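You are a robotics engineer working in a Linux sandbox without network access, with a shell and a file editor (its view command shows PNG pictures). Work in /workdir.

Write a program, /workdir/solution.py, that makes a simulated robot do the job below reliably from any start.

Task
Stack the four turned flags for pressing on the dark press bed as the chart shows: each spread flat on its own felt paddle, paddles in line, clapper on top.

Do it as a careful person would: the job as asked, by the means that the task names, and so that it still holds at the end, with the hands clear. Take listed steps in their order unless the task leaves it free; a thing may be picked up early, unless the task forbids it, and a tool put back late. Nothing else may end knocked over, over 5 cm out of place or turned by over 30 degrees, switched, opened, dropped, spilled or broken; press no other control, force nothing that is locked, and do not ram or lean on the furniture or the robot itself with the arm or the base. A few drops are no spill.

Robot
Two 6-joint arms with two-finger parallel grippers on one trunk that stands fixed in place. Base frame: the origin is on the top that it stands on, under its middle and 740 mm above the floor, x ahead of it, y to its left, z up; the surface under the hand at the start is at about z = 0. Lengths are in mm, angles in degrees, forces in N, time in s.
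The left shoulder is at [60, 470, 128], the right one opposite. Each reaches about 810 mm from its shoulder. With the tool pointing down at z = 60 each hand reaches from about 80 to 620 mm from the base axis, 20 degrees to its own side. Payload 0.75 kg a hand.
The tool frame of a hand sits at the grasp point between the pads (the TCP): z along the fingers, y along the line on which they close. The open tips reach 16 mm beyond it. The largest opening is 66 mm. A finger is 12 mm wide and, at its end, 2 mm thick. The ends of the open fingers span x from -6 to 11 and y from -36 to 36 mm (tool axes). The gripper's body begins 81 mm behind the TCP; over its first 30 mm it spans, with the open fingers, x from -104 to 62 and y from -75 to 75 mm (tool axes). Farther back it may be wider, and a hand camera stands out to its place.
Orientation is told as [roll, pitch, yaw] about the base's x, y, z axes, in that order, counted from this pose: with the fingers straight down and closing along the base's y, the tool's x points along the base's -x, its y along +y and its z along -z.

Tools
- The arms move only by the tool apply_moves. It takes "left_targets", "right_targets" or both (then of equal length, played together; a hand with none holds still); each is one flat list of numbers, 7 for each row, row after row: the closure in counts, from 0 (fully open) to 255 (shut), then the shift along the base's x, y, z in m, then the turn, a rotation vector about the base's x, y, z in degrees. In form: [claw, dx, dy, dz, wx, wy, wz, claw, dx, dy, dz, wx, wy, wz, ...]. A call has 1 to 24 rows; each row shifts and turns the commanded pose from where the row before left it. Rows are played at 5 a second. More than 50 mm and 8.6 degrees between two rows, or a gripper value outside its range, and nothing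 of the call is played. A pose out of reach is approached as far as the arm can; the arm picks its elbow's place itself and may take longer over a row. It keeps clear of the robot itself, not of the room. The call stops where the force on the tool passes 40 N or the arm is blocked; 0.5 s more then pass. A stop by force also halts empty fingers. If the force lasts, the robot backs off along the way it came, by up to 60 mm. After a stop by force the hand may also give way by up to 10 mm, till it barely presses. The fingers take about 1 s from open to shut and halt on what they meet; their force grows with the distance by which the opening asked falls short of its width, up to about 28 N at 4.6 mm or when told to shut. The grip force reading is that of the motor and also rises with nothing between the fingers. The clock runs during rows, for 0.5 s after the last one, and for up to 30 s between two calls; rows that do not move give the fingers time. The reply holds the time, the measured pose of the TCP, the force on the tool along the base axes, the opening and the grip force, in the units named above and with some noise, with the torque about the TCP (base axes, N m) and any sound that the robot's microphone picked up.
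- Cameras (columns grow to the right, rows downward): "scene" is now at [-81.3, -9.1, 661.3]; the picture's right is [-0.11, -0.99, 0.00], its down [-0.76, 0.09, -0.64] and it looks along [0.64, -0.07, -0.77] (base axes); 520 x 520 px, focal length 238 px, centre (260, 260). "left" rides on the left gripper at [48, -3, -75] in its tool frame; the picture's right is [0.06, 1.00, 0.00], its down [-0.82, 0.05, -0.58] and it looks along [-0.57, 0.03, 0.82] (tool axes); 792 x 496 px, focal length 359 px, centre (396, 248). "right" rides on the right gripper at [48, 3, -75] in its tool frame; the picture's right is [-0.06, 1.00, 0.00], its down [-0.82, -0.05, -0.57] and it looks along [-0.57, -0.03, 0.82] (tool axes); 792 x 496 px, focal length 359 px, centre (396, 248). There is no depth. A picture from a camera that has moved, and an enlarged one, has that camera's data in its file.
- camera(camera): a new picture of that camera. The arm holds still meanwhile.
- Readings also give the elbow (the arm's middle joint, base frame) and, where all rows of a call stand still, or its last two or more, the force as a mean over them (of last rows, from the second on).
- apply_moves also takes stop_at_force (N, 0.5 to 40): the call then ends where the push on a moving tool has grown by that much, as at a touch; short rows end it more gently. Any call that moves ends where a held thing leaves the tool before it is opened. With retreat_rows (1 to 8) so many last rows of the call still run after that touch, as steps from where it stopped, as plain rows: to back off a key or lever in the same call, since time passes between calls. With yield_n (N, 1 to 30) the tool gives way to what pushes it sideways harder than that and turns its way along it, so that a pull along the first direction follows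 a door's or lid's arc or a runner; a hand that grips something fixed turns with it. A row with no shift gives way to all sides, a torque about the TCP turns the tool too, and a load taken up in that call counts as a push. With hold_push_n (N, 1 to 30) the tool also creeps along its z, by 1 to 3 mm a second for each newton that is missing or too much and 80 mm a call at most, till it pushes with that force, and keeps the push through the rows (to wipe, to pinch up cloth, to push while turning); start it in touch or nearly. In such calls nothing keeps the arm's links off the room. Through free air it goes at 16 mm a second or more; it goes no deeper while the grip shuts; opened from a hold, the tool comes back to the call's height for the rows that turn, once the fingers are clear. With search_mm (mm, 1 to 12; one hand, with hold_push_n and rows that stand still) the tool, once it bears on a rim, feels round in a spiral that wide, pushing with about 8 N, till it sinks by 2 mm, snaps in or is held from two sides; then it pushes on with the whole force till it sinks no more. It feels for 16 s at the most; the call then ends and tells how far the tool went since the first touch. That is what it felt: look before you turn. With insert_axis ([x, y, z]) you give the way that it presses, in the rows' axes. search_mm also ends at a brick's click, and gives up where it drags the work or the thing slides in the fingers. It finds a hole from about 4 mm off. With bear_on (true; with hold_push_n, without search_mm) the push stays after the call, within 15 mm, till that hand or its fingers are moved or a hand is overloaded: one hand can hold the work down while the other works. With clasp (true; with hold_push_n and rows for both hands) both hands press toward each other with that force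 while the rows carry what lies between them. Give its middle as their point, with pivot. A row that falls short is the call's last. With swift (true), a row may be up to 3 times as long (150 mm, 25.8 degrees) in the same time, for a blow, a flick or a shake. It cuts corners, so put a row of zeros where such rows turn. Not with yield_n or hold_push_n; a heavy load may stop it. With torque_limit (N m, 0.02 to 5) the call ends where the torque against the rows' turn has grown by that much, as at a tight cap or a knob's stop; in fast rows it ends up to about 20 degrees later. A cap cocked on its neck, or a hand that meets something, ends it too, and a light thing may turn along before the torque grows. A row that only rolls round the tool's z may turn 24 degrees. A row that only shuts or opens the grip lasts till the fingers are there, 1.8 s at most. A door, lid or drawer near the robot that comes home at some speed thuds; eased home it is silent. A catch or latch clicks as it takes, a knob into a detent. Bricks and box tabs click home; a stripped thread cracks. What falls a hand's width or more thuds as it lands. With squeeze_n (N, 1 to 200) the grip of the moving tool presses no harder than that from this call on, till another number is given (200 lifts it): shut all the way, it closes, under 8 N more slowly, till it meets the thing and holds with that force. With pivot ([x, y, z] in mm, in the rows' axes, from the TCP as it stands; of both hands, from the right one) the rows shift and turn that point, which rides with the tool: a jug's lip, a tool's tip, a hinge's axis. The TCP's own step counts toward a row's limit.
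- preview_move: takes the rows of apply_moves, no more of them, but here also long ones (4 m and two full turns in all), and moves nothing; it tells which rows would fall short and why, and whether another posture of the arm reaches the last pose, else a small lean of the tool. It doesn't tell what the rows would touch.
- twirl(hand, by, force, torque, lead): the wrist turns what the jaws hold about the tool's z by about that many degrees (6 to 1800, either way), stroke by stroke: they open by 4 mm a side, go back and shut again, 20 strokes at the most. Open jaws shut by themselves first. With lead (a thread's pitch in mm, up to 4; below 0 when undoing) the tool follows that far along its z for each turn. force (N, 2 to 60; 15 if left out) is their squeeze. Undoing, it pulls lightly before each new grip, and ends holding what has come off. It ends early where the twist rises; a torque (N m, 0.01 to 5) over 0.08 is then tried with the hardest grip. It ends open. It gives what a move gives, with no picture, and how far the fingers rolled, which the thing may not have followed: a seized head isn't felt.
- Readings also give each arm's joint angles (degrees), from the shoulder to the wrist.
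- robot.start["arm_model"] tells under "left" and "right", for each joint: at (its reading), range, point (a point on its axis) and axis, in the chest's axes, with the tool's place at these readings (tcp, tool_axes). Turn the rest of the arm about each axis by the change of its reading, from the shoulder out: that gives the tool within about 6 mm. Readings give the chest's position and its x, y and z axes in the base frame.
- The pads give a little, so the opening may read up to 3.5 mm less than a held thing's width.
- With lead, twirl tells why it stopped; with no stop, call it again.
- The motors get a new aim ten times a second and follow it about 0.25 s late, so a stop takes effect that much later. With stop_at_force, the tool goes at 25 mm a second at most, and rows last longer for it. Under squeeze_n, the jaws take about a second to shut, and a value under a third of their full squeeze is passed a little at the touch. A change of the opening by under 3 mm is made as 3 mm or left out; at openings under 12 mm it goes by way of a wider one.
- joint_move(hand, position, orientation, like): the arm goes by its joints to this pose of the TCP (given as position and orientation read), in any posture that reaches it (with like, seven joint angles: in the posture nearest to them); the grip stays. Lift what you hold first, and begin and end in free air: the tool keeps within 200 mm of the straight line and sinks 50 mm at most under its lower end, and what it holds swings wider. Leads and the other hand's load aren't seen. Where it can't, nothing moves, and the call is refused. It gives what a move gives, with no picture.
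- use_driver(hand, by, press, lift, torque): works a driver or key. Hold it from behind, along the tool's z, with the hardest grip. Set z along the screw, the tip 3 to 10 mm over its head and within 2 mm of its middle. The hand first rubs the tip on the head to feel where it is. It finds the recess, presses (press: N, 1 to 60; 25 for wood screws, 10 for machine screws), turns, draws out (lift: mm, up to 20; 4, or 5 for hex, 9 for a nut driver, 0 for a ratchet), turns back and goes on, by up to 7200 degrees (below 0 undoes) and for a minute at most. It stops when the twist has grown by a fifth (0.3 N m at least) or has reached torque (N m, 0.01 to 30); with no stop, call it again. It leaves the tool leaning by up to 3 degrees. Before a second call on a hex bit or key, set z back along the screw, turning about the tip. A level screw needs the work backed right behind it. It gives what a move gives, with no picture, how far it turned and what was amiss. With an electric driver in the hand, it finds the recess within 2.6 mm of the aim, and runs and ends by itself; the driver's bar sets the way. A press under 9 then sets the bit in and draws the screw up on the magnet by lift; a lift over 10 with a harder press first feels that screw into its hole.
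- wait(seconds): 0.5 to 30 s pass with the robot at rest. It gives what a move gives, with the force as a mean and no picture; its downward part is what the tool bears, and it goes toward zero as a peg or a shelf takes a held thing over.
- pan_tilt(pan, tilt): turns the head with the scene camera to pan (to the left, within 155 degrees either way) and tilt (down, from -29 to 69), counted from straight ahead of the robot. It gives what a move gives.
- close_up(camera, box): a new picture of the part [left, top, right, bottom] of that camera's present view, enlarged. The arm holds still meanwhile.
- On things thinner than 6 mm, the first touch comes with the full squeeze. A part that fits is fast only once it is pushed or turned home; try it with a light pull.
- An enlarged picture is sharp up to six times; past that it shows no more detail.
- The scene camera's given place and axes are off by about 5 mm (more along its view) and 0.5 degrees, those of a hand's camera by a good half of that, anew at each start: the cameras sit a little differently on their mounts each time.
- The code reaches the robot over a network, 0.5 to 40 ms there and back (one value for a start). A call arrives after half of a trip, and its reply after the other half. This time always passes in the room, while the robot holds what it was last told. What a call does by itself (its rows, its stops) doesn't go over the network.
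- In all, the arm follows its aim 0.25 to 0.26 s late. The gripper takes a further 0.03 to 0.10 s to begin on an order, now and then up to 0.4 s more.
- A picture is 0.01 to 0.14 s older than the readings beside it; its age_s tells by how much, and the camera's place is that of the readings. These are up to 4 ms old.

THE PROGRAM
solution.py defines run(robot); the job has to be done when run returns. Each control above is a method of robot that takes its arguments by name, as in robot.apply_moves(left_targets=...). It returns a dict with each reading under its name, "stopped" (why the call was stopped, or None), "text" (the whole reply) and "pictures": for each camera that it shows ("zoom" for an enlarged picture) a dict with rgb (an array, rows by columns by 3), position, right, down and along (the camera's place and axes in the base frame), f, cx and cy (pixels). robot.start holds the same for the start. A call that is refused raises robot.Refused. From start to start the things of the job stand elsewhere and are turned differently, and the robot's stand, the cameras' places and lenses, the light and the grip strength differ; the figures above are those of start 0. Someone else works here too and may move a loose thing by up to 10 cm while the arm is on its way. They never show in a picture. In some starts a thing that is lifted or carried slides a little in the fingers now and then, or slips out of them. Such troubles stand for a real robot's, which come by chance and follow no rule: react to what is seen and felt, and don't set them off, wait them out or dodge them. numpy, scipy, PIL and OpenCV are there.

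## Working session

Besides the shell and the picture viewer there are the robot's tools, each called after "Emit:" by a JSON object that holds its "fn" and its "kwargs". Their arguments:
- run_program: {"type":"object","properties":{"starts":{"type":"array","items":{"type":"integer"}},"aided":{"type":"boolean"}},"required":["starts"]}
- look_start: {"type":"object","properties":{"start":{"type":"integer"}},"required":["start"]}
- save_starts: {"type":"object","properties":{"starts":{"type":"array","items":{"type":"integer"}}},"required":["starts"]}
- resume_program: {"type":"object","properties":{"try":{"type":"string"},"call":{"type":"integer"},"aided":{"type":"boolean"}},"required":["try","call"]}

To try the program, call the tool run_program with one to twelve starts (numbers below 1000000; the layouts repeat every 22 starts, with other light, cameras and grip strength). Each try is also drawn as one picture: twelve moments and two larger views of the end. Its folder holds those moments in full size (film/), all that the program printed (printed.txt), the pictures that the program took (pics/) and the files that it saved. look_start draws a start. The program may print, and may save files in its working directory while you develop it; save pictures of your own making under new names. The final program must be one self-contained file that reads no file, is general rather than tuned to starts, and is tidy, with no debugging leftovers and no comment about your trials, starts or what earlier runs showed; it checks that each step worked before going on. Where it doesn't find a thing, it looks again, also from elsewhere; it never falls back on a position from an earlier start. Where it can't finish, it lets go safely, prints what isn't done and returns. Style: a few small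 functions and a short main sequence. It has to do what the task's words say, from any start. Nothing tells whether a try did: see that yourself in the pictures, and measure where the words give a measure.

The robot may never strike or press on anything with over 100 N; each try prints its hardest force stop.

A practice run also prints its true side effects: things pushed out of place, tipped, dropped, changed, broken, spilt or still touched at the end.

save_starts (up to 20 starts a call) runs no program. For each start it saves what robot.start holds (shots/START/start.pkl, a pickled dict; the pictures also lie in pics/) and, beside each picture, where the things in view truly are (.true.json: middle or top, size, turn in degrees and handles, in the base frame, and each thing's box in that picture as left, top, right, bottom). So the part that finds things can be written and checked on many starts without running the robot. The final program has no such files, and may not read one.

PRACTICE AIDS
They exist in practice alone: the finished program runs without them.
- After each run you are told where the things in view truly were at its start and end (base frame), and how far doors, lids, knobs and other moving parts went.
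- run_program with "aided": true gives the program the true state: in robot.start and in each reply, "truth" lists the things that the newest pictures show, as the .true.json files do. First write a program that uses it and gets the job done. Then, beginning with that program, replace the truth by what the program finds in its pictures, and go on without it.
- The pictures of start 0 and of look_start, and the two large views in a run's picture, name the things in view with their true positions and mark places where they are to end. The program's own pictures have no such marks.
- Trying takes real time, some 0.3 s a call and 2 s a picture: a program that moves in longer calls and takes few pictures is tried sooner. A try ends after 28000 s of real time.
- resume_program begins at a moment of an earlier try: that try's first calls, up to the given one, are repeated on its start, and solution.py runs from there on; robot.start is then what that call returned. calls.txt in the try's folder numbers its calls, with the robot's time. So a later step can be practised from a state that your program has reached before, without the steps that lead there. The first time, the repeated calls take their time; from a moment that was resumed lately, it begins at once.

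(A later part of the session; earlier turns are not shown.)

```bash
cd /workdir && cat src/d_cell.py
```

```text
# ---------------------------------------------------------------- knowing where things are

WORK_AREA = (90, 530, -640, 600)    # least and greatest x, least and greatest y
SCENE_DOUBT = spread(4, 4, 6, 0.5, 0.5, 0.3)
IN_HAND = spread(1, 0.4, 0.8, 0.3, 2, 0.4)
HOVER = 75
# Where to begin a fit of the hand's pose: added doubt, and errors of the three wrist joints.
WRIST_GUESSES = [(0, 0, 0, 0), (0.25, 0, 0, 0), *sorted(product([0.5], (0, -3, 3, -6, 6), (0, -2, 2), (0, -3, 3)), key=norm)]
# Poses that are easily mistaken for each other.
OTHER_CORNER = pose(33.3, 38, yaw=111) @ pose(-33.3, 38)
ALIKE = {"paddle": [pose(), pose(yaw=180)], "clapper": [pose(), pose(yaw=90)], "bed": [pose()],
         "board": [pose(y=y) for y in range(-16, 17, 8)],
         **dict.fromkeys(CHART_ORDER, [pose(), OTHER_CORNER, inv(OTHER_CORNER)])}
# A flag's print: its two hues against the table's, and the spread of its brightness.
PRINTS = dict(deer=(-0.07, -0.1, 0.4), holly=(0.75, 1.5, 0.08), star=(-0.27, -0.16, 0.04), forest=(-0.25, -0.28, 0.64))
# Hand poses from which to look for what the scene camera doesn't show.
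LOOKOUTS = [("right", pose(370, -500, 130, 90)), ("right", pose(260, -500, 130, 90)), ("right", pose(200, -330, 220)),
            ("right", pose(200, -60, 220)), ("left", pose(200, 170, 220)), ("left", pose(300, 400, 220))]


def has_print(view, flag, things):
    """Whether the view shows this flag's own print inside its outline."""
    inner = apply(flag.pose, np.vstack([flag.shape.rim * part for part in (0.3, 0.5, 0.6, 0.7, 0.8, 0.85)]))
    outer = apply(flag.pose, np.vstack([points + 4 * normal for points, normal in flag.shape.lines]))
    inner, outer = (points[view.shows(points + (0, 0, 1), things)] for points in (inner, outer))
    if min(len(inner), len(outer)) < 6:
        return False
    table = np.median(sample(view.colours, view.project(outer)) - ground(things, outer, flag.place[2] - 7)[1], 0)
    colours = sample(view.colours, view.project(inner)) - table
    seen = (*np.median(colours, 0)[:2], np.ptp(np.percentile(colours[:, 2], (20, 90))))
    unlike = {name: norm(np.subtract(expected, seen)) for name, expected in PRINTS.items()}
    return min(unlike, key=unlike.get) == flag.kind and unlike[flag.kind] < (0.8 if flag.kind == "holly" else 0.25)


def levelled(thing, things, eye, limit):
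    """The thing's pose, laid flat on what is below it if it is well supported and tilts less than the limit."""
    heights = ground(things, apply(thing.pose, [*product((-8, 8), (-8, 8), [0])]), thing.place[2] - 3)[0]
    if not thing.shape.boxes or np.ptp(heights) > 1 or tilt(thing.pose) > limit or abs(thing.place[2] - heights[0]) > 8:
        return thing.pose
    ray = thing.place - eye
    return pose(*thing.place + ray * (heights[0] - thing.place[2]) / ray[2], heading(thing.pose))


def plausible(view, thing, things, height):
    """Whether enough of the thing's outline is seen, in its own colours and on some support."""
    least, share = (200, 0.4) if thing.kind == "board" else (20 if thing.shape.give == 1 else 36, 0.65)
    if thing.matched < max(least, share * thing.shown):
        return False
    if thing.kind in PRINTS:
        return abs(ground(things, thing.place, height - 7)[0] - height) < 4 and has_print(view, thing, things)
    return -15 < ground(things, thing.place)[0] - height < 8


def find(view, things, kind, height, area=WORK_AREA, count=1, camera_doubt=STEADY, shape=None):
    """Up to `count` things of a kind that the view shows in the area, at about this height."""
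    found, carrier = [], view.carrier
    for start in candidates(view, things, shape or SHAPES[kind], height, area, count + 2):
        tries = [Thing(kind, start @ other, shape) for other in ALIKE[kind]]
        for thing in tries:
            slack = FREE if kind in ("bed", "paddle") else FLAT
            thing.pose = fit(view, things + found + [thing], {thing: slack}, camera_doubt)[2][thing]
            view.carrier = carrier
        thing = max(tries, key=lambda one: 3 * one.matched - one.shown)
        taken = any(norm(other.place - thing.place) < 45 for other in things + found if other.kind == kind)
        if not taken and plausible(view, thing, things, height):
            thing.pose = levelled(thing, things, view.eye, 4)
            found.append(thing)
    return sorted(found, key=lambda one: one.shown - 2 * one.matched)[:count]


def around(place, radius):
    return place[0] - radius, place[0] + radius, place[1] - radius, place[1] + radius


def usual_slack(thing):
    return KNOWN if tilt(thing.pose) < 0.8 else FREE / 4


class Cell:
    """The robot, and what it knows of the things in front of it."""

    def __init__(self, robot):
        self.robot, self.right, self.left = robot, Arm(robot, "right"), Arm(robot, "left")
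        self.board = self.bed = self.scene_camera = self.tiles = None
        self.stack = []    # what has been put on the bed for good, lowest first
        self.loose = []
        self.pinched, self.bed_pushed = set(), 0

    @property
    def things(self):
        return [thing for thing in (self.board, self.bed) if thing] + self.stack + self.loose

    def besides(self, thing):
        return [other for other in self.things if other is not thing]

    @property
    def top(self):
        """The uppermost rigid part of the stack."""
        return [thing for thing in (self.bed, *self.stack) if thing.shape.boxes][-1]

    def overview(self):
        """The work area as the scene camera sees it, joined from three enlarged pictures."""
        if self.tiles is None:
            self.robot.pan_tilt(pan=0, tilt=58)
            picture = self.robot.camera(camera="scene")["pictures"]["scene"]
            self.scene_camera = camera_pose(picture)
            pixels = View(picture, self.scene_camera, np.eye(4)).project([*product((140, 530), (-610, 590), [0])])
            size = int(max(np.ptp(pixels, axis=0) / (3, 1))) + 1
            left, top = ((pixels.min(0) + pixels.max(0)) / 2 - (1.5 * size, size / 2)).astype(int).tolist()
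            self.tiles = [[left + k * size, top, left + (k + 1) * size, top + size] for k in range(3)]
        tiles = [self.robot.close_up(camera="scene", box=box)["pictures"]["zoom"] for box in self.tiles]
        rgb = tiles[0]["rgb"] * 1.0
        for tile in tiles[1:]:
            rgb = np.hstack([rgb, tile["rgb"] * np.median((rgb[:, -1] + 1) / (tile["rgb"][:, 0] + 1.0), 0)])
        return View({**tiles[0], "rgb": rgb}, self.scene_camera, np.eye(4))

    def survey(self):
        """Find everything anew with the scene camera."""
        self.park(self.left)
        self.park(self.right)
        view, first, self.loose = self.overview(), self.board is None, []
        if first or not self.in_place(view, self.board, 4):
            self.find_board(view, SCENE_DOUBT if first else STEADY)
        stack = list(self.stack)
        self.find_stack(view)
        self.find_all(view)
        if self.stack != stack and self.missing("paddle"):    # a view that lacks a paddle doesn't disprove the stack
            self.stack, self.loose = stack, []
            self.find_all(view)
        if first:
            slacks = {thing: usual_slack(thing) / 4 + spread(7, 7, 0, 0, 0, 1) for thing in self.things}
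            self.adopt(fit(view, self.things, slacks, SCENE_DOUBT)[2])
            self.scene_camera = view.carrier

    def find_board(self, view, camera_doubt):
        """Find the board, and by its known size correct the scene camera's given pose."""
        for board in find(view, [], "board", 0, camera_doubt=camera_doubt):
            board.pose = fit(view, [board], {board: spread(15, 15, 0.1, 0.03, 0.03, 4)}, camera_doubt)[2][board]
            self.board = board
        if self.board is None:
            raise Trouble("the board is not to be seen")

    def in_place(self, view, thing, within=12):
        seen = fit(view, self.things, {thing: FLAT})[2][thing]
        return thing.shown < 12 or thing.confirmed and norm(between(thing.pose, seen)) < within

    def find_stack(self, view):
        """Find the bed, carry the stack along if the bed has moved, and strike off what is not on it."""
        if not (self.stack and self.in_place(view, self.bed)):
            beds = find(view, [self.board] + self.stack, "bed", 12)
            if not beds:
                raise Trouble("the press bed is not to be seen")
            now, self.bed = beds[0].pose, self.bed or beds[0]
            now = now @ pose(yaw=90 * round(wrapped(heading(self.bed.pose) - heading(now)) / 90))
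            for thing in self.stack:
                thing.pose = now @ inv(self.bed.pose) @ thing.pose
            self.bed.pose = now
        while self.stack and not (self.in_place(view, self.stack[-1]) and self.in_place(view, self.top)):
            gone = self.stack.pop()
            self.loose += find(view, self.things, gone.kind, gone.place[2], around(gone.place, 160), shape=gone.shape)

    def missing(self, kind):
        return (4 if kind == "paddle" else 1) - sum(thing.kind == kind for thing in self.things)

    def find_all(self, view):
        for kind in ("paddle", "clapper", *CHART_ORDER):
            self.find_loose(view, kind)

    def find_loose(self, view, kind, area=WORK_AREA):
        """Find what is missing of a kind: on the board, on the table, or on top of something else."""
        levels = [(12, area), (0, area)] + [
            (thing.place[2] + thing.shape.boxes[0][3] - 2 * (kind in PRINTS), around(thing.place, 130))
            for thing in dict.fromkeys((self.top, self.bed, *self.loose)) if thing.kind in ("bed", "paddle")]
        shape = CREASED[kind] if kind in self.pinched else None
        for height, where in levels:
            if self.missing(kind):
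                self.loose += find(view, self.things, kind, height, where, self.missing(kind), shape=shape)

    def nearest(self, kind, place):
        """The loose thing of a kind that is nearest to a place; the hands look for it if none is known."""
        for side, lookout in (*LOOKOUTS, (None, None)):
            if known := [thing for thing in self.loose if thing.kind == kind]:
                return min(known, key=lambda thing: norm(thing.place - place))
            if side:
                self.travel(arm := getattr(self, side), lookout)
                self.find_loose(self.look(arm), kind, around(apply(lookout, (100, 0, 0)), 220))
        raise Trouble(f"no {kind} is to be seen")

    def adopt(self, poses):
        """Take over fitted poses; what lay flat keeps its height."""
        for thing, seen in poses.items():
            if thing.confirmed:
                thing.pose = seen if tilt(thing.pose) > 0.8 else pose(*seen[:2, 3], thing.place[2], heading(seen))

    def landmarks(self, arm):
        """What a hand can go by: neither its load, nor flags shrunk by a pinch, nor covered paddles."""
        things = self.besides(arm.load)
        covered = [thing for thing in self.stack if ground(things, thing.place)[0] > thing.place[2] + 20]
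        return [thing for thing in things if thing.kind not in self.pinched and thing not in covered]

    def align(self, arm, view, slacks, landmarks):
        """Correct the arm's pose by a view; if that fits badly, try with more doubt and with the wrist bent."""
        error, doubt, shares = arm.error, arm.doubt, {}

        def attempt(more_doubt, *bend):
            arm.error, arm.doubt = error + np.pad(bend, (3, 6)), doubt + more_doubt * arm.first_doubt
            view.carrier = arm.pose
            correction, remaining, poses = fit(view, self.things, slacks, arm.pose_doubt)
            arm.learn(correction, remaining)
            matched, shown = np.sum([(thing.matched, thing.shown) for thing in landmarks], 0)
            return matched / max(shown, 80) if any(bend) else (matched + 18) / (shown + 18), poses

        for guess in WRIST_GUESSES:
            shares[guess], poses = attempt(*guess)
            if shares[guess] > (0.8 if any(guess[1:]) or not error.any() else 0.48):
                return poses
        share, poses = attempt(*max(shares, key=shares.get))
        if share < 0.55:
            arm.error, arm.doubt = error, doubt
            raise Trouble(f"the {arm.side} hand's picture doesn't show things where they were")
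        return poses

    def look(self, arm, target=None):
        """Take a picture with the hand; correct by it the poses of the arm and of the things near it."""
        view = arm.view()
        if arm.load:
            self.see_load(arm, view)
        slacks = {thing: FLAT if thing is self.top else usual_slack(thing) for thing in self.landmarks(arm)}
        others = [thing for thing in slacks if thing is not target]
        if target in slacks:
            slacks[target] = FREE if target.shape.boxes else FLAT
        poses = self.align(arm, view, slacks, others)
        self.adopt({thing: poses[thing] for thing in others[1:] if norm(thing.place - arm.pose[:3, 3]) < 220})
        if target and target not in slacks:
            poses = fit(view, self.things, {target: FLAT})[2]
        if target and target.confirmed and target.shape.boxes:
            target.pose = poses[target]
        elif target:
            self.adopt({target: poses[target]})
        return view

    def see_load(self, arm, view):
        """Measure by its felt how a paddle sits between the pads, which let it slide and swing but not twist."""
        load, axes = arm.load, arm.pose[:3, :3]
        load.pose = arm.pose @ inv(arm.grip)
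        if load.kind != "paddle":
            return
        felt = Thing("felt", arm.pose @ inv(arm.first_grip))
        lever = felt.place - apply(arm.pose, (0, 0, -16))
        effect = np.block([[axes, np.radians(np.cross(axes.T, lever)).T], [0 * axes, axes]])
        for scale in (1, 12):
            seen = fit(view, [felt], {felt: scale * effect @ IN_HAND @ effect.T})[2][felt]
            load.matched, load.shown = felt.matched, felt.shown
            if felt.matched >= 0.55 * felt.shown:
                load.pose, arm.grip = seen, inv(seen) @ arm.pose
                return
        raise Trouble("the paddle has slipped in the fingers")

    def locate(self, arm, thing):
        """Bring a thing's pose up to date with the hand's camera; returns how far it changed."""
        before, others = thing.pose, self.besides(thing)
        view = self.look(arm, thing)
        if not thing.confirmed or thing.kind in PRINTS and thing.matched < 0.8 * thing.shown:
            found = find(view, others, thing.kind, thing.place[2], around(thing.place, 125), shape=thing.shape)
            if found and (not thing.confirmed or found[0].matched > thing.matched + 5):
                thing.pose = found[0].pose
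            elif not thing.confirmed:
                raise Trouble(f"the {thing.kind} is not where it was")
        thing.pose = levelled(thing, others, view.eye, 2.5)
        return norm(between(before, thing.pose))

    def height_along(self, start, end, width, but=None):
        """The highest thing within some width of a straight way."""
        return ground(self.besides(but), np.linspace(start[:3, 3], end[:3, 3], 30), margin=width)[0].max()

    def travel(self, arm, hand):
        """Take the empty hand to a pose, over whatever stands on the way and with the other arm clear."""
        if hand[1, 3] * arm.pivots[1, 1] < 400 * 470:
            self.park(self.left if arm is self.right else self.right)
        here = arm.pose
        if norm(between(here, hand)[[0, 1, 5]]) > 20:
            safe = self.height_along(here, hand, 70) + 45
            for end in (here, hand):
                if end[2, 3] < safe - 5:
                    arm.move(raised(end, safe - end[2, 3]))
        if arm.line(arm.joints, hand) is None:
            arm.move(pose(360, (here[1, 3] + hand[1, 3]) / 2, 200))
        arm.move(hand)

    def park(self, arm):
        rest = pose(340, np.sign(arm.pivots[1, 1]) * 450, 290)
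        if norm(between(arm.pose, rest)) > 40:
            self.travel(arm, rest)

    def approach(self, arm, thing, grip):
        """Bring the open hand close over a grip on the thing; False if the thing turns out to have moved."""
        for height, allowed in ((HOVER, 20), (25, 8)):
            self.travel(arm, thing.pose @ grip @ pose(z=height))
            arm.fingers(WIDEST)
            if self.locate(arm, thing) > allowed:
                return False
        return True
```

```bash
cd /workdir && cat src/a_geometry.py src/b_vision.py
```

```text
"""Stack four flags for pressing as the chart shows: paddle, flag, ..., clapper.

Lengths are in mm and angles in degrees. A pose is a 4 x 4 matrix in the base frame.
A hand's pose has z pointing back along the fingers and y along their closing line.
"""
from itertools import product

import cv2
import numpy as np
from numpy.linalg import inv, norm
from scipy.linalg import block_diag

CHART_ORDER = ("deer", "holly", "star", "forest")


class Trouble(Exception):
    """A step did not work out; look again before going on."""


# ---------------------------------------------------------------- geometry

def rotation(vector):
    return cv2.Rodrigues(np.radians(np.asarray(vector, float)))[0]


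def frame(position, axes):
    result = np.eye(4)
    result[:3, :3], result[:3, 3] = axes, position
    return result


def pose(x=0, y=0, z=0, yaw=0, pitch=0, roll=0):
    return frame((x, y, z), rotation((0, 0, yaw)) @ rotation((0, pitch, 0)) @ rotation((roll, 0, 0)))


def nudged(start, twist):
    """The pose shifted by twist[:3] and turned about its own origin by twist[3:]."""
    return frame(start[:3, 3] + twist[:3], rotation(twist[3:]) @ start[:3, :3])


def between(start, end):
    """The twist that takes one pose to another."""
    turn = cv2.Rodrigues(end[:3, :3] @ start[:3, :3].T)[0].ravel()
    return np.r_[end[:3, 3] - start[:3, 3], np.degrees(turn)]


def spread(*twist):
    """The doubt (a covariance) about a pose that may be wrong by about this twist."""
    return np.diag(np.square(twist))


def apply(transform, points):
    return np.asarray(points) @ transform[:3, :3].T + transform[:3, 3]


def raised(start, by):
    return pose(z=by) @ start


def heading(of):
    return np.degrees(np.arctan2(of[1, 0], of[0, 0]))


def tilt(of):
    return np.degrees(np.arccos(min(of[2, 2], 1)))


def wrapped(angle, period=360):
    return (angle + period / 2) % period - period / 2


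# ---------------------------------------------------------------- the things

# Colours as (log red/blue, log red/green, log brightness), counted from the table top's.
COLOUR_GAIN = np.array([1.0, 1.5, 0.45])
COLOURS = {name: COLOUR_GAIN * value for name, value in dict(
    table=(0, 0, 0), board=(-0.6, -0.26, -0.04), bed=(0.04, 0.12, -0.4), wood=(0, 0, 0.15),
    felt=(-0.42, -0.15, -0.25), clapper=(0.23, 0.12, -0.3), deer=(-0.07, -0.07, -0.47),
    holly=(0.75, 1, -0.84), star=(-0.27, -0.11, 0.23), forest=(-0.25, -0.19, -0.85)).items()}


class Shape:
    """Outline and bulk of one kind of thing, in a frame at the middle of its underside.

    edges: (start, end, height seen from outside, from inside, colour inside, outside or None)
    boxes: (least x, greatest x, half width, height, colour on top)
    give: how far the true edges may be from these
    """

    def __init__(self, edges, boxes, yaws, give=1):
        self.edges, self.boxes, self.yaws, self.give = edges, boxes, yaws, give
        self.lines = []
        for start, end, *_ in edges:
            along = np.subtract(end, start)
            points = np.linspace(start, end, int(norm(along) / 4) + 1)
            self.lines.append((np.c_[points, np.zeros(len(points))],
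                               np.array([along[1], -along[0], 0]) / norm(along)))
        self.rim = np.vstack([points for points, _ in self.lines])


def sides(back, front, half, trim, which, *looks):
    """Edges of a rectangle, short of its corners: front, left, back, right."""
    ends = {"f": ((front, trim - half), (front, half - trim)), "l": ((front - trim, half), (back + trim, half)),
            "b": ((back, half - trim), (back, trim - half)), "r": ((back + trim, -half), (front - trim, -half))}
    return [(*ends[side], *looks) for side in which]


def flag_shape(colour, crease=0):
    """A pennant, shortened by what the crease of a pinch takes up."""
    side = np.array([[-62, 1.8], [-5, 23.4], [25, 34.8], [30, 36.7]]) + np.outer((1, 1, -1, -1), (crease / 2, 0))
    side, base = side if crease else side[[0, 3]], 33.3 - crease / 2
    ends = [((base, -34), (base, 34)), *zip(side[1:], side), *zip(side * (1, -1), side[1:] * (1, -1))]
    return Shape([(*pair, 1, 1, colour, None) for pair in ends], [], range(0, 360, 5), 1 + crease / 4)


FELT_EDGES = sides(-66, 66, 42.2, 5, "lr", 13, 10.7, "felt", "wood") + sides(-66, 66, 42.2, 5, "bf", 10.7, 9, "felt", "wood")
SHAPES = {
    "board": Shape(sides(-160, 160, 380, 5, "flbr", 12, 12, "board", None),
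                   [(-160, 160, 380, 12, "board")], range(-12, 13)),
    "bed": Shape(sides(-93.5, 93.5, 93.5, 8, "flbr", 3.5, 22.5, "bed", None),
                 [(-95, 95, 95, 24, "bed")], range(-45, 45, 3)),
    "felt": Shape(FELT_EDGES[:3], [], []),
    "paddle": Shape(FELT_EDGES + sides(-67.5, 67.5, 49.7, 8, "lr", 0.5, 13, "wood", None)
                    + sides(-103.5, -67.5, 15, 5, "lbr", 0, 10, "wood", None),
                    [(-67.5, 67.5, 50, 13, "felt"), (-103.5, -67.5, 15, 10, "wood")], range(0, 360, 5)),
    "clapper": Shape(sides(-51, 51, 46, 8, "flbr", 2, 27, "clapper", None),
                     [(-52, 52, 47, 30, "clapper"), (-42, 42, 13, 56, "clapper")], range(0, 180, 5)),
    **{name: flag_shape(name) for name in CHART_ORDER}}
CREASED = {name: flag_shape(name, 11) for name in CHART_ORDER}    # flags that have been pinched

KNOWN = spread(1.5, 1.5, 0.5, 0.3, 0.3, 0.8)
FLAT = spread(5, 5, 0.5, 0.3, 0.3, 4)
FREE = spread(5, 5, 3, 4, 4, 4)
STEADY = spread(*[0.1] * 6)


class Thing:
    def __init__(self, kind, where, shape=None):
        self.kind, self.shape, self.pose = kind, shape or SHAPES[kind], where
        self.matched = self.shown = 0

    @property
    def place(self):
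        return self.pose[:3, 3]

    @property
    def rim(self):
        return apply(self.pose, self.shape.rim)

    @property
    def confirmed(self):
        """Whether the last picture showed its outline where it was expected."""
        return self.matched >= max(10, 0.55 * self.shown)

    def distance(self, points):
        """How far outside its footprint the points lie, for each of its boxes."""
        x, y, _ = np.moveaxis(apply(inv(self.pose), points), -1, 0)
        return [np.maximum(np.maximum(back - x, x - front), abs(y) - half)
                for back, front, half, *_ in self.shape.boxes]

    def hides(self, eye, points):
        eye, points = apply(inv(self.pose), eye), apply(inv(self.pose), points)
        hidden, ray = np.zeros(points.shape[:-1], bool), points - eye + 1e-6
        short = 1 - 6 / norm(ray, axis=-1)
        for back, front, half, height, _ in self.shape.boxes:
            one = (np.array([back - 1, -half - 1, 1]) - eye) / ray
            other = (np.array([front + 1, half + 1, height]) - eye) / ray
            hidden |= np.minimum(one, other).max(-1) < np.minimum(np.maximum(one, other).min(-1), short)
        return hidden


def ground(things, points, below=np.inf, margin=0):
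    """Height and colour of the top surface at the points, of things that stand below a height."""
    height = np.zeros(np.shape(points)[:-1])
    colour = np.zeros(np.shape(points))
    for thing in things:
        if thing.place[2] < below:
            for box, distance in zip(thing.shape.boxes, thing.distance(points)):
                over = (distance < margin) & (thing.place[2] + box[3] > height)
                height = np.where(over, thing.place[2] + box[3], height)
                colour = np.where(over[..., None], COLOURS[box[4]], colour)
    return height, colour


# ---------------------------------------------------------------- pictures

class View:
    """A picture, taken by a camera that is mounted on some carrier."""

    def __init__(self, picture, carrier, mount):
        self.carrier, self.mount = carrier, mount
        self.focus, self.centre = picture["f"], np.array([picture["cx"], picture["cy"]]) - 0.5
        logs = np.log(cv2.GaussianBlur(picture["rgb"].astype(np.float32), (0, 0), 1) + 12)
        red, green, blue = np.moveaxis(logs, -1, 0)
        self.colours = (np.dstack([red - blue, red - green, logs.mean(2)]) * COLOUR_GAIN).astype(np.float32)
        self.clear = np.pad(np.ones(np.subtract(red.shape, 6), np.float32), 3)

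    @property
    def camera(self):
        return self.carrier @ self.mount

    @property
    def eye(self):
        return self.camera[:3, 3]

    def project(self, points):
        local = apply(inv(self.camera), points)
        return self.centre + self.focus * local[..., :2] / np.maximum(local[..., 2:], 1)

    def mask(self, points):
        outline = cv2.convexHull(self.project(points).astype(np.int32))
        cv2.fillConvexPoly(self.clear, outline, 0)
        cv2.polylines(self.clear, [outline], True, 0, 6)

    def shows(self, points, things):
        shown = sample(cv2.erode(self.clear, np.ones((7, 7))), self.project(points)) > 0.99
        for thing in things:
            shown &= ~thing.hides(self.eye, points)
        return shown


def camera_pose(picture):
    axes = np.c_[picture["right"], picture["down"], picture["along"]]
    left, _, right = np.linalg.svd(axes)
    return frame(picture["position"], left @ right)


def sample(image, pixels):
    grid = np.atleast_2d(pixels[..., 0]).astype(np.float32), np.atleast_2d(pixels[..., 1]).astype(np.float32)
    return cv2.remap(image, *grid, cv2.INTER_LINEAR).reshape(pixels.shape[:-1] + image.shape[2:])


def unit(vectors):
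    return vectors / (norm(vectors, axis=-1, keepdims=True) + 1e-9)


def backdrop(view, things, points, level):
    """The colours seen past the points, of what lies no higher than a level."""
    height, rays = np.full(len(points), level), points - view.eye
    for _ in range(3):
        spots = view.eye + rays * ((height - view.eye[2]) / np.minimum(rays[:, 2], -1))[:, None]
        top, colours = ground(things, spots, level - 7)
        height = np.minimum(top, height)
    return colours


def outline(view, thing, things):
    """Points of a thing's edges that the view shows: places, outward normals, colour steps."""
    parts = []
    for (points, normal), (_, _, low, high, inside, outside) in zip(thing.shape.lines, thing.shape.edges):
        points, normal = apply(thing.pose, points), thing.pose[:3, :3] @ normal
        points = points + thing.pose[:3, 2] * (low if (view.eye - points[0]) @ normal > 0 else high)
        beyond = COLOURS[outside] if outside else backdrop(view, things, points + 2 * normal, thing.place[2])
        parts.append(np.c_[points, np.broadcast_to(normal, points.shape),
                           np.broadcast_to(COLOURS[inside] - beyond, points.shape)])
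    parts = np.vstack(parts)
    return parts[view.shows(parts[:, :3], [other for other in things if other is not thing])]


def edge_offsets(view, pixels, across, steps, reach):
    """How many pixels along `across` each expected colour step is found; nan if it is not."""
    span = np.arange(-int(reach.max()) - 3, int(reach.max()) + 4)
    lines = pixels[:, None] + span[:, None] * across[:, None]
    level = np.einsum("ijk,ik->ij", sample(view.colours, lines), unit(steps))
    level[sample(view.clear, lines) < 0.99] = np.nan
    drop = (level[:, :-4] + level[:, 1:-3] - level[:, 3:-1] - level[:, 4:]) / 2
    before, peak, after, span = drop[:, :-2], drop[:, 1:-1], drop[:, 2:], span[3:-3]
    plain = 0.35 * norm(steps, axis=1, keepdims=True).clip(0.2)
    found = (peak > 0.3 * plain) & (peak >= before) & (peak > after) & (abs(span) <= reach[:, None])
    merit = np.where(found, np.minimum(peak / plain, 1 + peak / plain / 10) * (1.5 - abs(span) / reach[:, None] / 2), 0)
    best = np.arange(len(pixels)), merit.argmax(1)
    shift = 0.5 * (before - after)[best] / np.minimum((before - 2 * peak + after)[best], -1e-6)
    return np.where(found[best], span[best[1]] + shift, np.nan)


def fit(view, things, slack, camera_doubt=STEADY):
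    """Fit the view's carrier and the things in `slack` to the edges in the picture.

    Returns the carrier's correction, what doubt remains about it, and the things' fitted poses.
    """
    doubt = block_diag(camera_doubt, *slack.values())
    prior, change = inv(doubt), np.zeros(len(doubt))
    carrier, copies = view.carrier, {thing: Thing(thing.kind, thing.pose, thing.shape) for thing in slack}
    scene = [copies.get(thing, thing) for thing in things]
    certainty = prior
    for width in (2.5, 2, 1.3, 0.8, 0.4, 0.2, 0.1):
        outlines = [outline(view, copy, scene) for copy in copies.values()]
        owner = np.repeat(np.arange(len(outlines)), [len(part) for part in outlines])
        points, normals, steps = np.hsplit(np.vstack(outlines), 3)
        if not len(points):
            owner = close = np.zeros(0, int)
            break
        pixels = view.project(points)
        slope = np.stack([view.project(points + step) - pixels for step in np.eye(3)], -1)
        along = np.einsum("ijk,ik->ij", slope, np.cross(normals, (0, 0, 1)))
        across = unit(along[:, ::-1] * (1, -1))
        across *= np.sign(np.einsum("ijk,ik,ij->i", slope, normals, across))[:, None]
        pull = np.einsum("ij,ijk->ik", across, slope)
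        rows = np.zeros((len(points), len(slack) + 1, 6))
        middles = np.array([copy.place for copy in copies.values()])[owner]
        rows[:, 0] = -np.c_[pull, np.radians(np.cross(points - view.carrier[:3, 3], pull))]
        rows[np.arange(len(points)), owner + 1] = np.c_[pull, np.radians(np.cross(points - middles, pull))]
        rows = rows.reshape(len(points), -1)
        give = np.array([thing.shape.give for thing in slack])[owner] * norm(pull, axis=1)
        reach = np.maximum(width * np.sqrt((rows @ doubt * rows).sum(1)), give - 1).clip(3, 60)
        offsets = edge_offsets(view, pixels, across, steps, reach)
        found, offsets, step = ~np.isnan(offsets), np.nan_to_num(offsets), np.zeros(len(doubt))
        for _ in range(4):
            weights = 0.25 * found / (1 + (4 * (offsets - rows @ step) / reach) ** 2)
            certainty = rows.T * weights @ rows + prior
            step = np.linalg.solve(certainty, rows.T @ (weights * offsets) - prior @ change)
        close = found & (abs(offsets - rows @ step) < give.clip(1.3))
        change += step
        view.carrier = nudged(carrier, change[:6])
        for (thing, copy), twist in zip(copies.items(), change[6:].reshape(-1, 6)):
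            copy.pose = nudged(thing.pose, twist)
    for index, thing in enumerate(slack):
        thing.matched, thing.shown = close[owner == index].sum(), (owner == index).sum()
    return change[:6], inv(certainty)[:6, :6], {thing: copy.pose for thing, copy in copies.items()}


def candidates(view, things, shape, height, area, count):
    """The poses in an area at which a shape's outline fits the view best."""
    pitch = 2.5
    pad = int(abs(shape.rim).max() * 1.5 / pitch)
    xs, ys = np.arange(*area[:2], pitch), np.arange(*area[2:], pitch)
    floor = np.dstack([*np.meshgrid(xs, ys, indexing="ij"), np.full((len(xs), len(ys)), height)])
    beneath, toward = ground(things, floor, height - 7)[1], (view.eye - floor).astype(np.float32)

    def slopes(level, inside, outside):
        points = floor + (0, 0, level)
        colours = cv2.GaussianBlur(sample(view.colours, view.project(points)), (0, 0), 0.9)
        step = unit(COLOURS[inside] - (COLOURS[outside] if outside else beneath))
        slope = np.array([(part * step).sum(-1) for part in np.gradient(-colours, axis=(0, 1))])
        shown = cv2.erode(view.shows(points, things).astype(np.float32), np.ones((3, 3)))
        return np.float32([*slope / np.sqrt((slope ** 2).sum(0) + 0.025 ** 2), shown])

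    layers = {key: slopes(*key) for key in {(level, *edge[4:]) for edge in shape.edges for level in edge[2:4]}}
    best, best_yaw = np.zeros((2, *floor.shape[:2]), np.float32)
    for yaw in shape.yaws:
        score, turned = np.zeros_like(best), pose(yaw=yaw)
        for (points, normal), (_, _, low, high, *colours) in zip(shape.lines, shape.edges):
            normal = np.float32(apply(turned, normal))
            x, y, shown = np.where(toward @ normal > 0, layers[low, *colours], layers[high, *colours])
            merit = np.pad(shown * ((x * normal[0] + y * normal[1]).clip(0) ** 3 - 0.3), pad)
            for i, j in np.round(apply(turned, points[::2])[:, :2] / pitch).astype(int) + pad:
                score += merit[i:i + len(xs), j:j + len(ys)]
        best_yaw[score > best] = yaw
        best = np.maximum(best, score)
    poses = []
    for _ in range(count):
        i, j = np.unravel_index(best.argmax(), best.shape)
        if best[i, j] > 2:
            poses.append(pose(xs[i], ys[j], height, best_yaw[i, j]))
        cv2.circle(best, (int(j), int(i)), 16, 0, -1)
    return poses
```

```bash
cd /workdir && cat src/c_arm.py; cat dev/hook.py; cat dev/e15.py
```

```text
# ---------------------------------------------------------------- arms

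JOINTS = [0, 1, 3, 4, 5, 6]                           # the joints that move, of the seven read
SAG = np.array([0, 1.0, 0.35, 0, 0, 0])               # how far gravity draws each past its aim
PLAY = np.array([0.12, 0.8, 0.4, 0.15, 0.18, 0.12])   # how far friction holds each back
JOINT_DOUBT = np.array([0.5, 0.6, 0.6, 2, 1.2, 3])    # how far a joint may be from its reading
DRIFT = np.array([3, 3, 2.5, 0.35, 0.35, 0.35])       # what that leaves unexplained, per 300 mm
ELBOW_ROOM = 513                                      # beyond this y an elbow is too near the side wall
WIDEST = 66
TIPS = pose(z=16)                                     # the hand, seen from between its fingertips
FINGER = np.array([*product((-6, 5), (0, 3), [-16]), *product((-21, 22), (5.5, 38), [42])])
RACK = np.array([*product((-25, 28), (7, 60), (43, 60))])
BODY = np.array([*product((-62, 20, 104), (-75, 0, 75), [81]), *product((-70, -40), (-20, 20), [60])])


def moving_parts(gap):
    """The corners of both fingers and of the racks that carry them."""
    return np.array([(part + (0, gap / 2, 0)) * (1, side, 1) for part in (FINGER, RACK) for side in (-1, 1)])


def fingertip_error(picture, mount):
    """How far from their given place the open fingertips appear to the hand's camera."""
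    view, brightness = View(picture, np.eye(4), mount), cv2.GaussianBlur(picture["rgb"], (0, 0), 0.8).max(2)
    corners, rays = np.array([[-6, -33, -16], [-6, 33, -16]]), []
    for side, (column, row) in zip((-1, 1), view.project(corners).astype(int) - (45, 35)):
        window = brightness[row:row + 95, column:column + 90]
        dark = np.uint8(window < min(0.45 * np.percentile(window, 85), 75))
        labels = cv2.connectedComponents(cv2.morphologyEx(dark, cv2.MORPH_OPEN, np.ones((2, 2))))[1]
        rows, columns = np.nonzero(labels == np.bincount(labels[labels > 0], minlength=1).argmax())
        tip = (rows + side * columns / 2).argmin()
        rays.append(mount[:3, :3] @ [*((column + columns[tip], row + rows[tip]) - view.centre) / view.focus, 1])
    depths = np.linalg.lstsq(np.c_[-rays[0], rays[1]], corners[1] - corners[0], rcond=None)[0]
    return mount[:3, 3] + depths @ rays / 2 - corners.mean(0)


class Arm:
    """One arm: its kinematics, moves that allow for friction, and its true pose as seen."""

    def __init__(self, robot, side):
        self.robot, self.side = robot, side
        model, chest = robot.start["arm_model"][side], robot.start["chest position"]
        self.home, self.limits, self.axes, self.pivots = (
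            np.array(model[key], float)[JOINTS] for key in ("at", "range", "axis", "point"))
        self.axes /= norm(self.axes, axis=1)[:, None]
        self.pivots += chest
        self.at_home = self.read_pose(robot.start)
        self.mount = inv(self.at_home) @ camera_pose(robot.start["pictures"][side])
        self.tip_errors = [fingertip_error(robot.start["pictures"][side], self.mount)]
        self.no_go = []                        # poses of which it has fallen short
        self.load = self.origin = None         # what it holds, and where that lay
        self.grip = self.first_grip = None     # the hand's pose on the load, now and when taken
        self.opening, self.way = WIDEST, np.array([0, 1, 1, 0, 0, 0])
        self.error = np.zeros(12)    # of each joint, then of the hand as a twist
        self.doubt = self.first_doubt = spread(*JOINT_DOUBT, 5, 5, 5, 0.4, 0.4, 0.4)
        self.read(robot.start)
        self.forget_aim()

    def read_pose(self, reply):
        roll, pitch, yaw = reply[self.side + "_orientation"]
        return pose(*reply[self.side + "_position"], yaw, pitch, roll)

    def read(self, reply):
        self.joints = np.array(reply[self.side + "_joint angles"])[JOINTS]
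        self.gap, self.squeeze = reply[self.side + "_finger_gap"], reply[self.side + "_finger_force"]
        self.support = reply[self.side + "_contact_force"][2]
        self.refine(self.read_pose(reply))

    def refine(self, hand):
        joints = self.solve(hand, self.joints)
        if abs(joints - self.joints).max() < 2:
            self.joints = joints

    @property
    def holding(self):
        return self.gap > 0.9 and self.squeeze > 1.2

    def forward(self, joints):
        """The hand's pose at these joint angles, and its twist for one degree of each."""
        chain, axes, pivots = np.eye(4), [], []
        for axis, pivot, angle in zip(self.axes, self.pivots, joints - self.home):
            axes.append(chain[:3, :3] @ axis)
            pivots.append(apply(chain, pivot))
            turn = rotation(axis * angle)
            chain = chain @ frame(pivot - turn @ pivot, turn)
        hand = chain @ self.at_home
        return hand, np.c_[np.radians(np.cross(axes, hand[:3, 3] - pivots)), axes].T

    def elbow(self, joints):
        waist, shoulder = (rotation(axis * angle) for axis, angle in zip(self.axes, (joints - self.home)[:2]))
        return self.pivots[1] + waist @ shoulder @ (self.pivots[2] - self.pivots[1])

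    def solve(self, hand, joints):
        for _ in range(15):
            now, jacobian = self.forward(joints)
            step = np.linalg.lstsq(jacobian, between(now, hand), rcond=None)[0]
            joints = joints + np.clip(step, -25, 25)
            if abs(step).max() < 0.01:
                return joints
        return np.full(6, np.nan)

    def pose_at(self, joints):
        """Where the hand truly is at these readings, going by what its camera has seen."""
        return nudged(self.forward(joints + self.error[:6])[0], self.error[6:])

    @property
    def pose(self):
        return self.pose_at(self.joints)

    def joints_for(self, hand, margin=(1, 1, 4, 1, 1, 1)):
        """The readings at which the hand truly has this pose, or None if it is out of reach."""
        x, y, z = apply(hand, (0, 0, 200)) - self.pivots[1]
        if norm((x, y, z)) > 630:
            return None
        bearing = np.degrees(np.arctan2(y, x))
        waist, roll = self.axes[0, 2] * np.array([bearing, wrapped(bearing - heading(hand))])
        joints = self.solve(nudged(hand, -self.error[6:]), np.array([waist, 15, 80, 0, 85, roll])) - self.error[:6]
        joints[5] = wrapped(joints[5])
        inside = (joints > self.limits[:, 0] + margin) & (joints < self.limits[:, 1] - margin)
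        return joints if inside.all() else None

    def view(self):
        picture = self.robot.camera(camera=self.side)["pictures"][self.side]
        self.refine(camera_pose(picture) @ inv(self.mount))
        if self.gap > WIDEST - 1:
            self.tip_errors.append(fingertip_error(picture, self.mount))
        errors = [error for error in self.tip_errors if norm(error) < 16] or [np.zeros(3)]
        view = View(picture, self.pose, pose(*-np.median(errors, 0)) @ self.mount)
        for part in moving_parts(self.gap):
            view.mask(apply(self.pose, part))
        return view

    @property
    def error_effect(self):
        return np.c_[self.forward(self.joints)[1], np.eye(6)]

    @property
    def pose_doubt(self):
        return self.error_effect @ self.doubt @ self.error_effect.T

    def learn(self, correction, remaining):
        """Put a correction of the hand's pose down to errors of the joints (a Kalman step)."""
        gain = self.doubt @ self.error_effect.T @ inv(self.pose_doubt)
        self.doubt = self.doubt - gain @ (self.pose_doubt - remaining) @ gain.T
        self.error = self.error + gain @ correction

    def forget_aim(self):
        """Estimate the commanded joints anew, after the robot has changed them by itself."""
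        self.aim = self.joints - SAG + PLAY * self.way

    def play(self, twists, **options):
        """Play rows of shifts and turns; a stop is trouble."""
        rows = [[round(255 * (1 - self.opening / WIDEST)), *twist[:3] / 1000, *twist[3:]] for twist in twists]
        for first in range(0, len(rows), 24):
            targets = {self.side + "_targets": np.ravel(rows[first:first + 24]).tolist()}
            reply = self.robot.apply_moves(**targets, **options)
            self.read(reply)
            if reply["stopped"]:
                self.forget_aim()
                raise Trouble(f"the {self.side} arm was stopped: {reply['stopped']}")

    def line(self, start, hand, stride=30, pivot=(0, 0, 0)):
        """Joint angles that take a point of the hand along a straight line, gently at both ends.

        The hand turns about the vertical, so that a level load stays level.
        """
        goal = self.joints_for(hand)
        if goal is None:
            return None
        first, last = (self.forward(joints)[0] @ pose(*pivot) for joints in (start, goal))
        by_joints = self.axes[0, 2] * ((goal - start)[0] - (goal - start)[5])
        turn = by_joints + wrapped(heading(last) - heading(first) - by_joints)
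        shift, lean = np.split(between(first, frame(last[:3, 3], rotation((0, 0, -turn)) @ last[:3, :3])), 2)
        count, path = int(max(norm(shift) / stride, norm([turn, *lean / 2]) / 5.5)) + 1, [start]
        for part in (1 - np.cos(np.linspace(0, np.pi, count + 1)[1:])) / 2:
            axes = rotation((0, 0, part * turn)) @ rotation(part * lean) @ first[:3, :3]
            path.append(self.solve(frame(first[:3, 3] + part * shift - axes @ pivot, axes), path[-1]))
            inside = (path[-1] > self.limits[:, 0] - 1) & (path[-1] < self.limits[:, 1] + 1)
            if not inside.all() or self.elbow(path[-1])[1] > max(ELBOW_ROOM, self.elbow(start)[1] + 2):
                return None
        return path[1:]

    def follow(self, hand, stride, pivot=(0, 0, 0), **options):
        """Play a line to the pose, each joint aimed past its friction; returns the joints' miss."""
        path = self.line(self.joints, hand, stride, pivot)
        if path is None:
            raise Trouble(f"the {self.side} arm can't reach {hand[:3, 3].round()}")
        twists, last = [], self.joints
        for joints in path:
            moving = abs(joints - last) > 0.12
            self.way, last = np.where(moving, np.sign(joints - last), self.way), np.where(moving, joints, last)
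            aim = np.where(moving, joints - SAG + PLAY * self.way, self.aim)
            twist, self.aim = between(self.forward(self.aim)[0], self.forward(aim)[0]), aim
            parts = int(max(norm(twist[:3]) / 49, norm(twist[3:]) / 8.5)) + 1
            twists += [twist / parts] * parts
        travelled = sum(norm(twist[:3]) / 300 + norm(twist[3:]) / 90 for twist in twists)
        self.doubt = self.doubt + travelled * spread(*np.zeros(6), *DRIFT)
        self.play(twists, **options)
        return self.joints - path[-1]

    def move(self, hand, stride=30, within=12, pivot=(0, 0, 0)):
        """Go straight to the pose, and correct what is left down to about `within` mm."""
        for bearable in (35, 20, 20, 20):
            lag = self.follow(hand, stride, pivot)
            self.aim = self.aim + 0.6 * lag.clip(-1.5, 1.5)
            miss = between(self.pose, hand)
            miss = max(norm(miss[:3]), 2.5 * norm(miss[3:]))
            if miss > bearable:
                self.forget_aim()
                self.no_go.append(hand)
                raise Trouble(f"the {self.side} arm fell short of {hand[:3, 3].round()}")
            if miss < within:
                return

    def touch_down(self, hand, force):
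        """Sink onto a pose in short steps until something bears the hand, then push steadily."""
        self.move(raised(hand, 11), 8, within=1.5)
        free = min(self.support, 5)
        for height in range(6, -11, -2):
            self.follow(raised(hand, height), 4)
            if self.support > max(free, 3) + 3:
                break
        self.press(force, 4)

    def press(self, force, rows, **options):
        """Hold a steady push on what is below."""
        before = self.pose
        self.play([np.zeros(6)] * rows, hold_push_n=force, insert_axis=[0, 0, -1], **options)
        self.aim = self.solve(raised(self.forward(self.aim)[0], (self.pose - before)[2, 3]), self.aim)

    def fingers(self, opening):
        if opening != self.opening:
            self.opening = opening
            self.play([np.zeros(6)], squeeze_n=200)




import pickle
np.set_printoptions(precision=1,suppress=True,linewidth=200)
SYM=dict(bed=90,clapper=180,board=180)
def true_things(r):
    T=[]
    for t in r.get('truth',[]):
        c=np.array(t['centre'],float); nm=t['name']
        if 'paddle' in nm: o=Thing('paddle',pose(c[0],c[1],c[2]-7,t['yaw']+90)@pose(18))
        elif 'bed' in nm: o=Thing('bed',pose(c[0],c[1],c[2]-12,t['yaw']))
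        elif 'board' in nm: o=Thing('board',pose(c[0],c[1],0,t['yaw']+90))
        elif 'clapper' in nm: o=Thing('clapper',pose(c[0],c[1],c[2]-28,t['yaw']+90))
        elif 'flag' in nm:
            C=np.array(t['own_corners'][:3]); m=C.mean(0); d=m-C[2]; o=Thing(nm.split()[1],pose(m[0],m[1],m[2]-1,np.degrees(np.arctan2(d[1],d[0]))))
        else: continue
        o.raw=t; T.append(o)
    return T
class Log:
    def __init__(s,robot): s.r=robot; s.start=robot.start; s.Refused=robot.Refused; s.log=[('start',{},robot.start)]; s.last=robot.start; s.f=open('dev.txt','w'); s.T=true_things(robot.start); s.looks=[]
    def __getattr__(s,n):
        def f(**k):
            r=getattr(s.r,n)(**k); s.log.append((n,k,r)); s.last=r if 'time_s' in r else s.last
            if r.get('pictures'): s.T=true_things(r)
            if r.get('stopped') or r.get('sound'): s.say('!!',r.get('stopped'),r.get('sound'))
            return r
        return f
    def say(s,*a): print(len(s.log)-1,'t%.0f'%s.last['time_s'],*a,file=s.f,flush=True)
    def save(s): pickle.dump(s.log,open('log.pkl','wb')); pickle.dump(s.looks,open('looks.pkl','wb'))
def brief(p): return '(%.0f %.0f %.0f|%.0f t%.1f)'%(*p[:3,3],heading(p),tilt(p))
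def versus(rb,t):
    O=[o for o in rb.T if o.kind==t.kind]
    if not O: return ''
    o=min(O,key=lambda o:norm(o.place-t.place)); e=t.place-o.place
    return 'err[%.0f %.0f %.0f|%.0f] T%s %s'%(*e,wrapped(heading(t.pose)-heading(o.pose),SYM.get(t.kind,360)),o.raw.get('tilt',''),o.raw.get('lies_open',''))
def wrap(owner,name,after=None,before=None):
    old=owner[name] if isinstance(owner,dict) else getattr(owner,name)
    def new(*a,**k):
        c=before(*a,**k) if before else None
        try: r=old(*a,**k)
        except Trouble as e: LOG.say('  xx',name,e); raise
        if after: after(c,r,*a,**k)
        return r
    owner.__setitem__(name,new) if isinstance(owner,dict) else setattr(owner,name,new)
def keep(c,arm,view,target):
    LOG.looks.append(dict(call=len(LOG.log)-1,side=arm.side,carrier=view.carrier,mount=view.mount,gap=arm.gap,target=c.things.index(target) if target in c.things else None,things=[(t.kind,t.pose,t.matched,t.shown) for t in c.things]))
def looked(p,v,c,arm,target=None):
    target=target or arm.load; keep(c,arm,v,target); O=c.besides(target)
    LOG.say('  look',arm.side[0],between(p,arm.pose),'%d/%d'%(sum(t.matched for t in O),sum(t.shown for t in O)),*([target.kind,'%d/%d'%(target.matched,target.shown),brief(target.pose),versus(LOG,target)] if target else []))
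wrap(Cell,'look',looked,lambda c,arm,target=None:arm.pose)
wrap(Cell,'survey',lambda p,r,c:LOG.say('survey stack',len(c.stack),*[t.kind[:3]+brief(t.pose) for t in c.things]))
wrap(Arm,'move',lambda n,r,a,h,*x,**k:LOG.say('    move',a.side[0],brief(h),'n%d'%(len(LOG.log)-n),between(a.pose,h),'F',np.array(LOG.last[a.side+'_contact_force']).round()),lambda *a,**k:len(LOG.log))
wrap(Arm,'press',lambda n,r,a,*x,**k:LOG.say('    press',brief(a.pose),'gap',a.gap,'F',LOG.last[a.side+'_contact_force']))
wrap(Arm,'follow',lambda n,r,a,h,st,*x,**k:LOG.say('      step',brief(h),between(a.pose,h)[:3],'Fz',a.support) if st==4 else 0)
G=globals()
for nm in ('move_rigid','move_flag','slide'):
    wrap(G,nm,None,lambda c,arm,t,g,goal,nm=nm:LOG.say(nm,arm.side,t.kind,brief(t.pose),'grip',brief(g),'to',brief(goal() if callable(goal) else goal)))
wrap(G,'take_hold',lambda p,r,arm,*a:LOG.say('  hold gap',arm.gap))
wrap(G,'check_load',lambda p,r,c,arm:LOG.say('  grip change',between(p,arm.grip),'gap',arm.gap),lambda c,arm:arm.grip)
wrap(G,'add_layer',lambda p,r,c,kind:LOG.say('DONE',kind,len(c.stack)))
wrap(G,'pat_down',None,lambda c,a,t:LOG.say('pat_down'))
wrap(G,'inspect',None,lambda c,t:LOG.say('inspect',t.kind))
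wrap(G,'shift_bed',lambda p,r,c:LOG.say('shift_bed',c.bed_pushed,brief(c.bed.pose)) if c.bed_pushed else 0)
wrap(G,'misfit',lambda p,r,c,t:LOG.say('  seated',r.max()<1,between(np.eye(4),inv(seat(c,t.kind))@t.pose)) if norm(t.place-c.top.place)<80 else 0)
def flagtruth(name):
    O=[t for t in LOG.T if t.kind==name]; P=[t for t in LOG.T if t.kind=='paddle']
    if not O or not P: return '?'
    o=O[0]; P=min(P,key=lambda t:norm(t.place-o.place+(0,0,13)))
    return '%s %s'%(apply(inv(P.pose),o.raw['own_corners'][:3]).round().astype(int).tolist(),o.raw['lies_open'])
wrap(Cell,'locate',lambda p,r,c,arm,t:LOG.say('  RES',t.kind,flagtruth(t.kind),'%d/%d'%(t.matched,t.shown)) if t.kind in PRINTS and t.place[2]>30 else 0)
TRIES=6
_run=run
def run(robot):
    global LOG
    LOG=Log(robot)
    try: _run(LOG)
    except BaseException:
        import traceback; LOG.say(traceback.format_exc()); print('CRASH')
    finally:
        LOG.camera(camera='scene'); P=sorted([t for t in LOG.T if t.kind in('paddle','clapper')],key=lambda t:t.place[2])
        LOG.say('END',*['%s%s'%(t.kind[0],between(np.eye(4),inv(P[0].pose)@t.pose)[[0,1,2,5]].round().astype(int)) for t in P[1:]],*[n+flagtruth(n) for n in CHART_ORDER]); LOG.save()
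VARS='abcd'
def spread_out(arm,goal):
    v=LOG.v; arm.move(goal@pose(6,z=20)@arm.grip,8,within=2.5); hand=goal@arm.grip
    if v=='a':
        arm.move(raised(hand,11),8,within=1.5); arm.fingers(13); arm.touch_down(hand,2); arm.opening=38; arm.press(2,5,squeeze_n=200)
    if v=='b':
        arm.move(raised(hand,8),4,within=1.5); arm.fingers(13); arm.move(raised(hand,3),4,within=1.5); arm.follow(raised(hand,-2),4); arm.fingers(38)
    if v=='c':
        arm.move(raised(hand,8),4,within=1.5); arm.fingers(20); arm.touch_down(hand,2); arm.fingers(40)
    if v=='d':
        arm.move(raised(hand,8),4,within=1.5); arm.follow(raised(hand,2),4); arm.follow(raised(hand,-2),4); arm.fingers(36)
    LOG.fz=arm.support; LOG.dz=(arm.pose-hand)[2,3]
def state(name,goal):
    O=[t for t in LOG.T if t.kind==name]
    if not O: return None
    C=np.array(O[0].raw['own_corners'][:3]); return norm((C[:2].mean(0)-C[2])[:2]),norm((C[0]-C[1])[:2]),O[0].raw['top_z']-goal[2,3],O[0].raw['lies_open']
def _run(robot):
    cell=Cell(robot); cell.survey(); arm=cell.right; add_layer(cell,'paddle'); n=int(robot.start['right_position'][0]*10)
    flags=[f for f in cell.loose if f.kind in PRINTS and plan_move(cell,f,seats(cell,f.kind))]; home={f:f.pose for f in flags}
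    for rnd in range(5):
        n+=1
        for f in list(flags):
            LOG.v=VARS[(n+CHART_ORDER.index(f.kind))%4]
            for where in ('felt','table'):
                goal=seat(cell,f.kind) if where=='felt' else home[f]
                try:
                    for k in range(3):
                        way=best_way(cell,arm,f,f.pose,[goal]); LOG.fz=None
                        if not way: raise Trouble('no way')
                        move_flag(cell,arm,f,way[0],lambda:goal)
                        if LOG.fz is not None: break
                    s=state(f.kind,goal); LOG.say('OUT',LOG.v,where,f.kind,rnd,'%.0f %.0f %.0f %.2f'%s,'fz %.1f dz %.1f'%(LOG.fz,LOG.dz))
                    if s[0]<70 and where=='table': flags.remove(f)
                except Trouble as e:
                    LOG.say('OUT',LOG.v,where,f.kind,rnd,'XX',state(f.kind,goal),str(e)[:50]); flags.remove(f); let_go(arm); break
```

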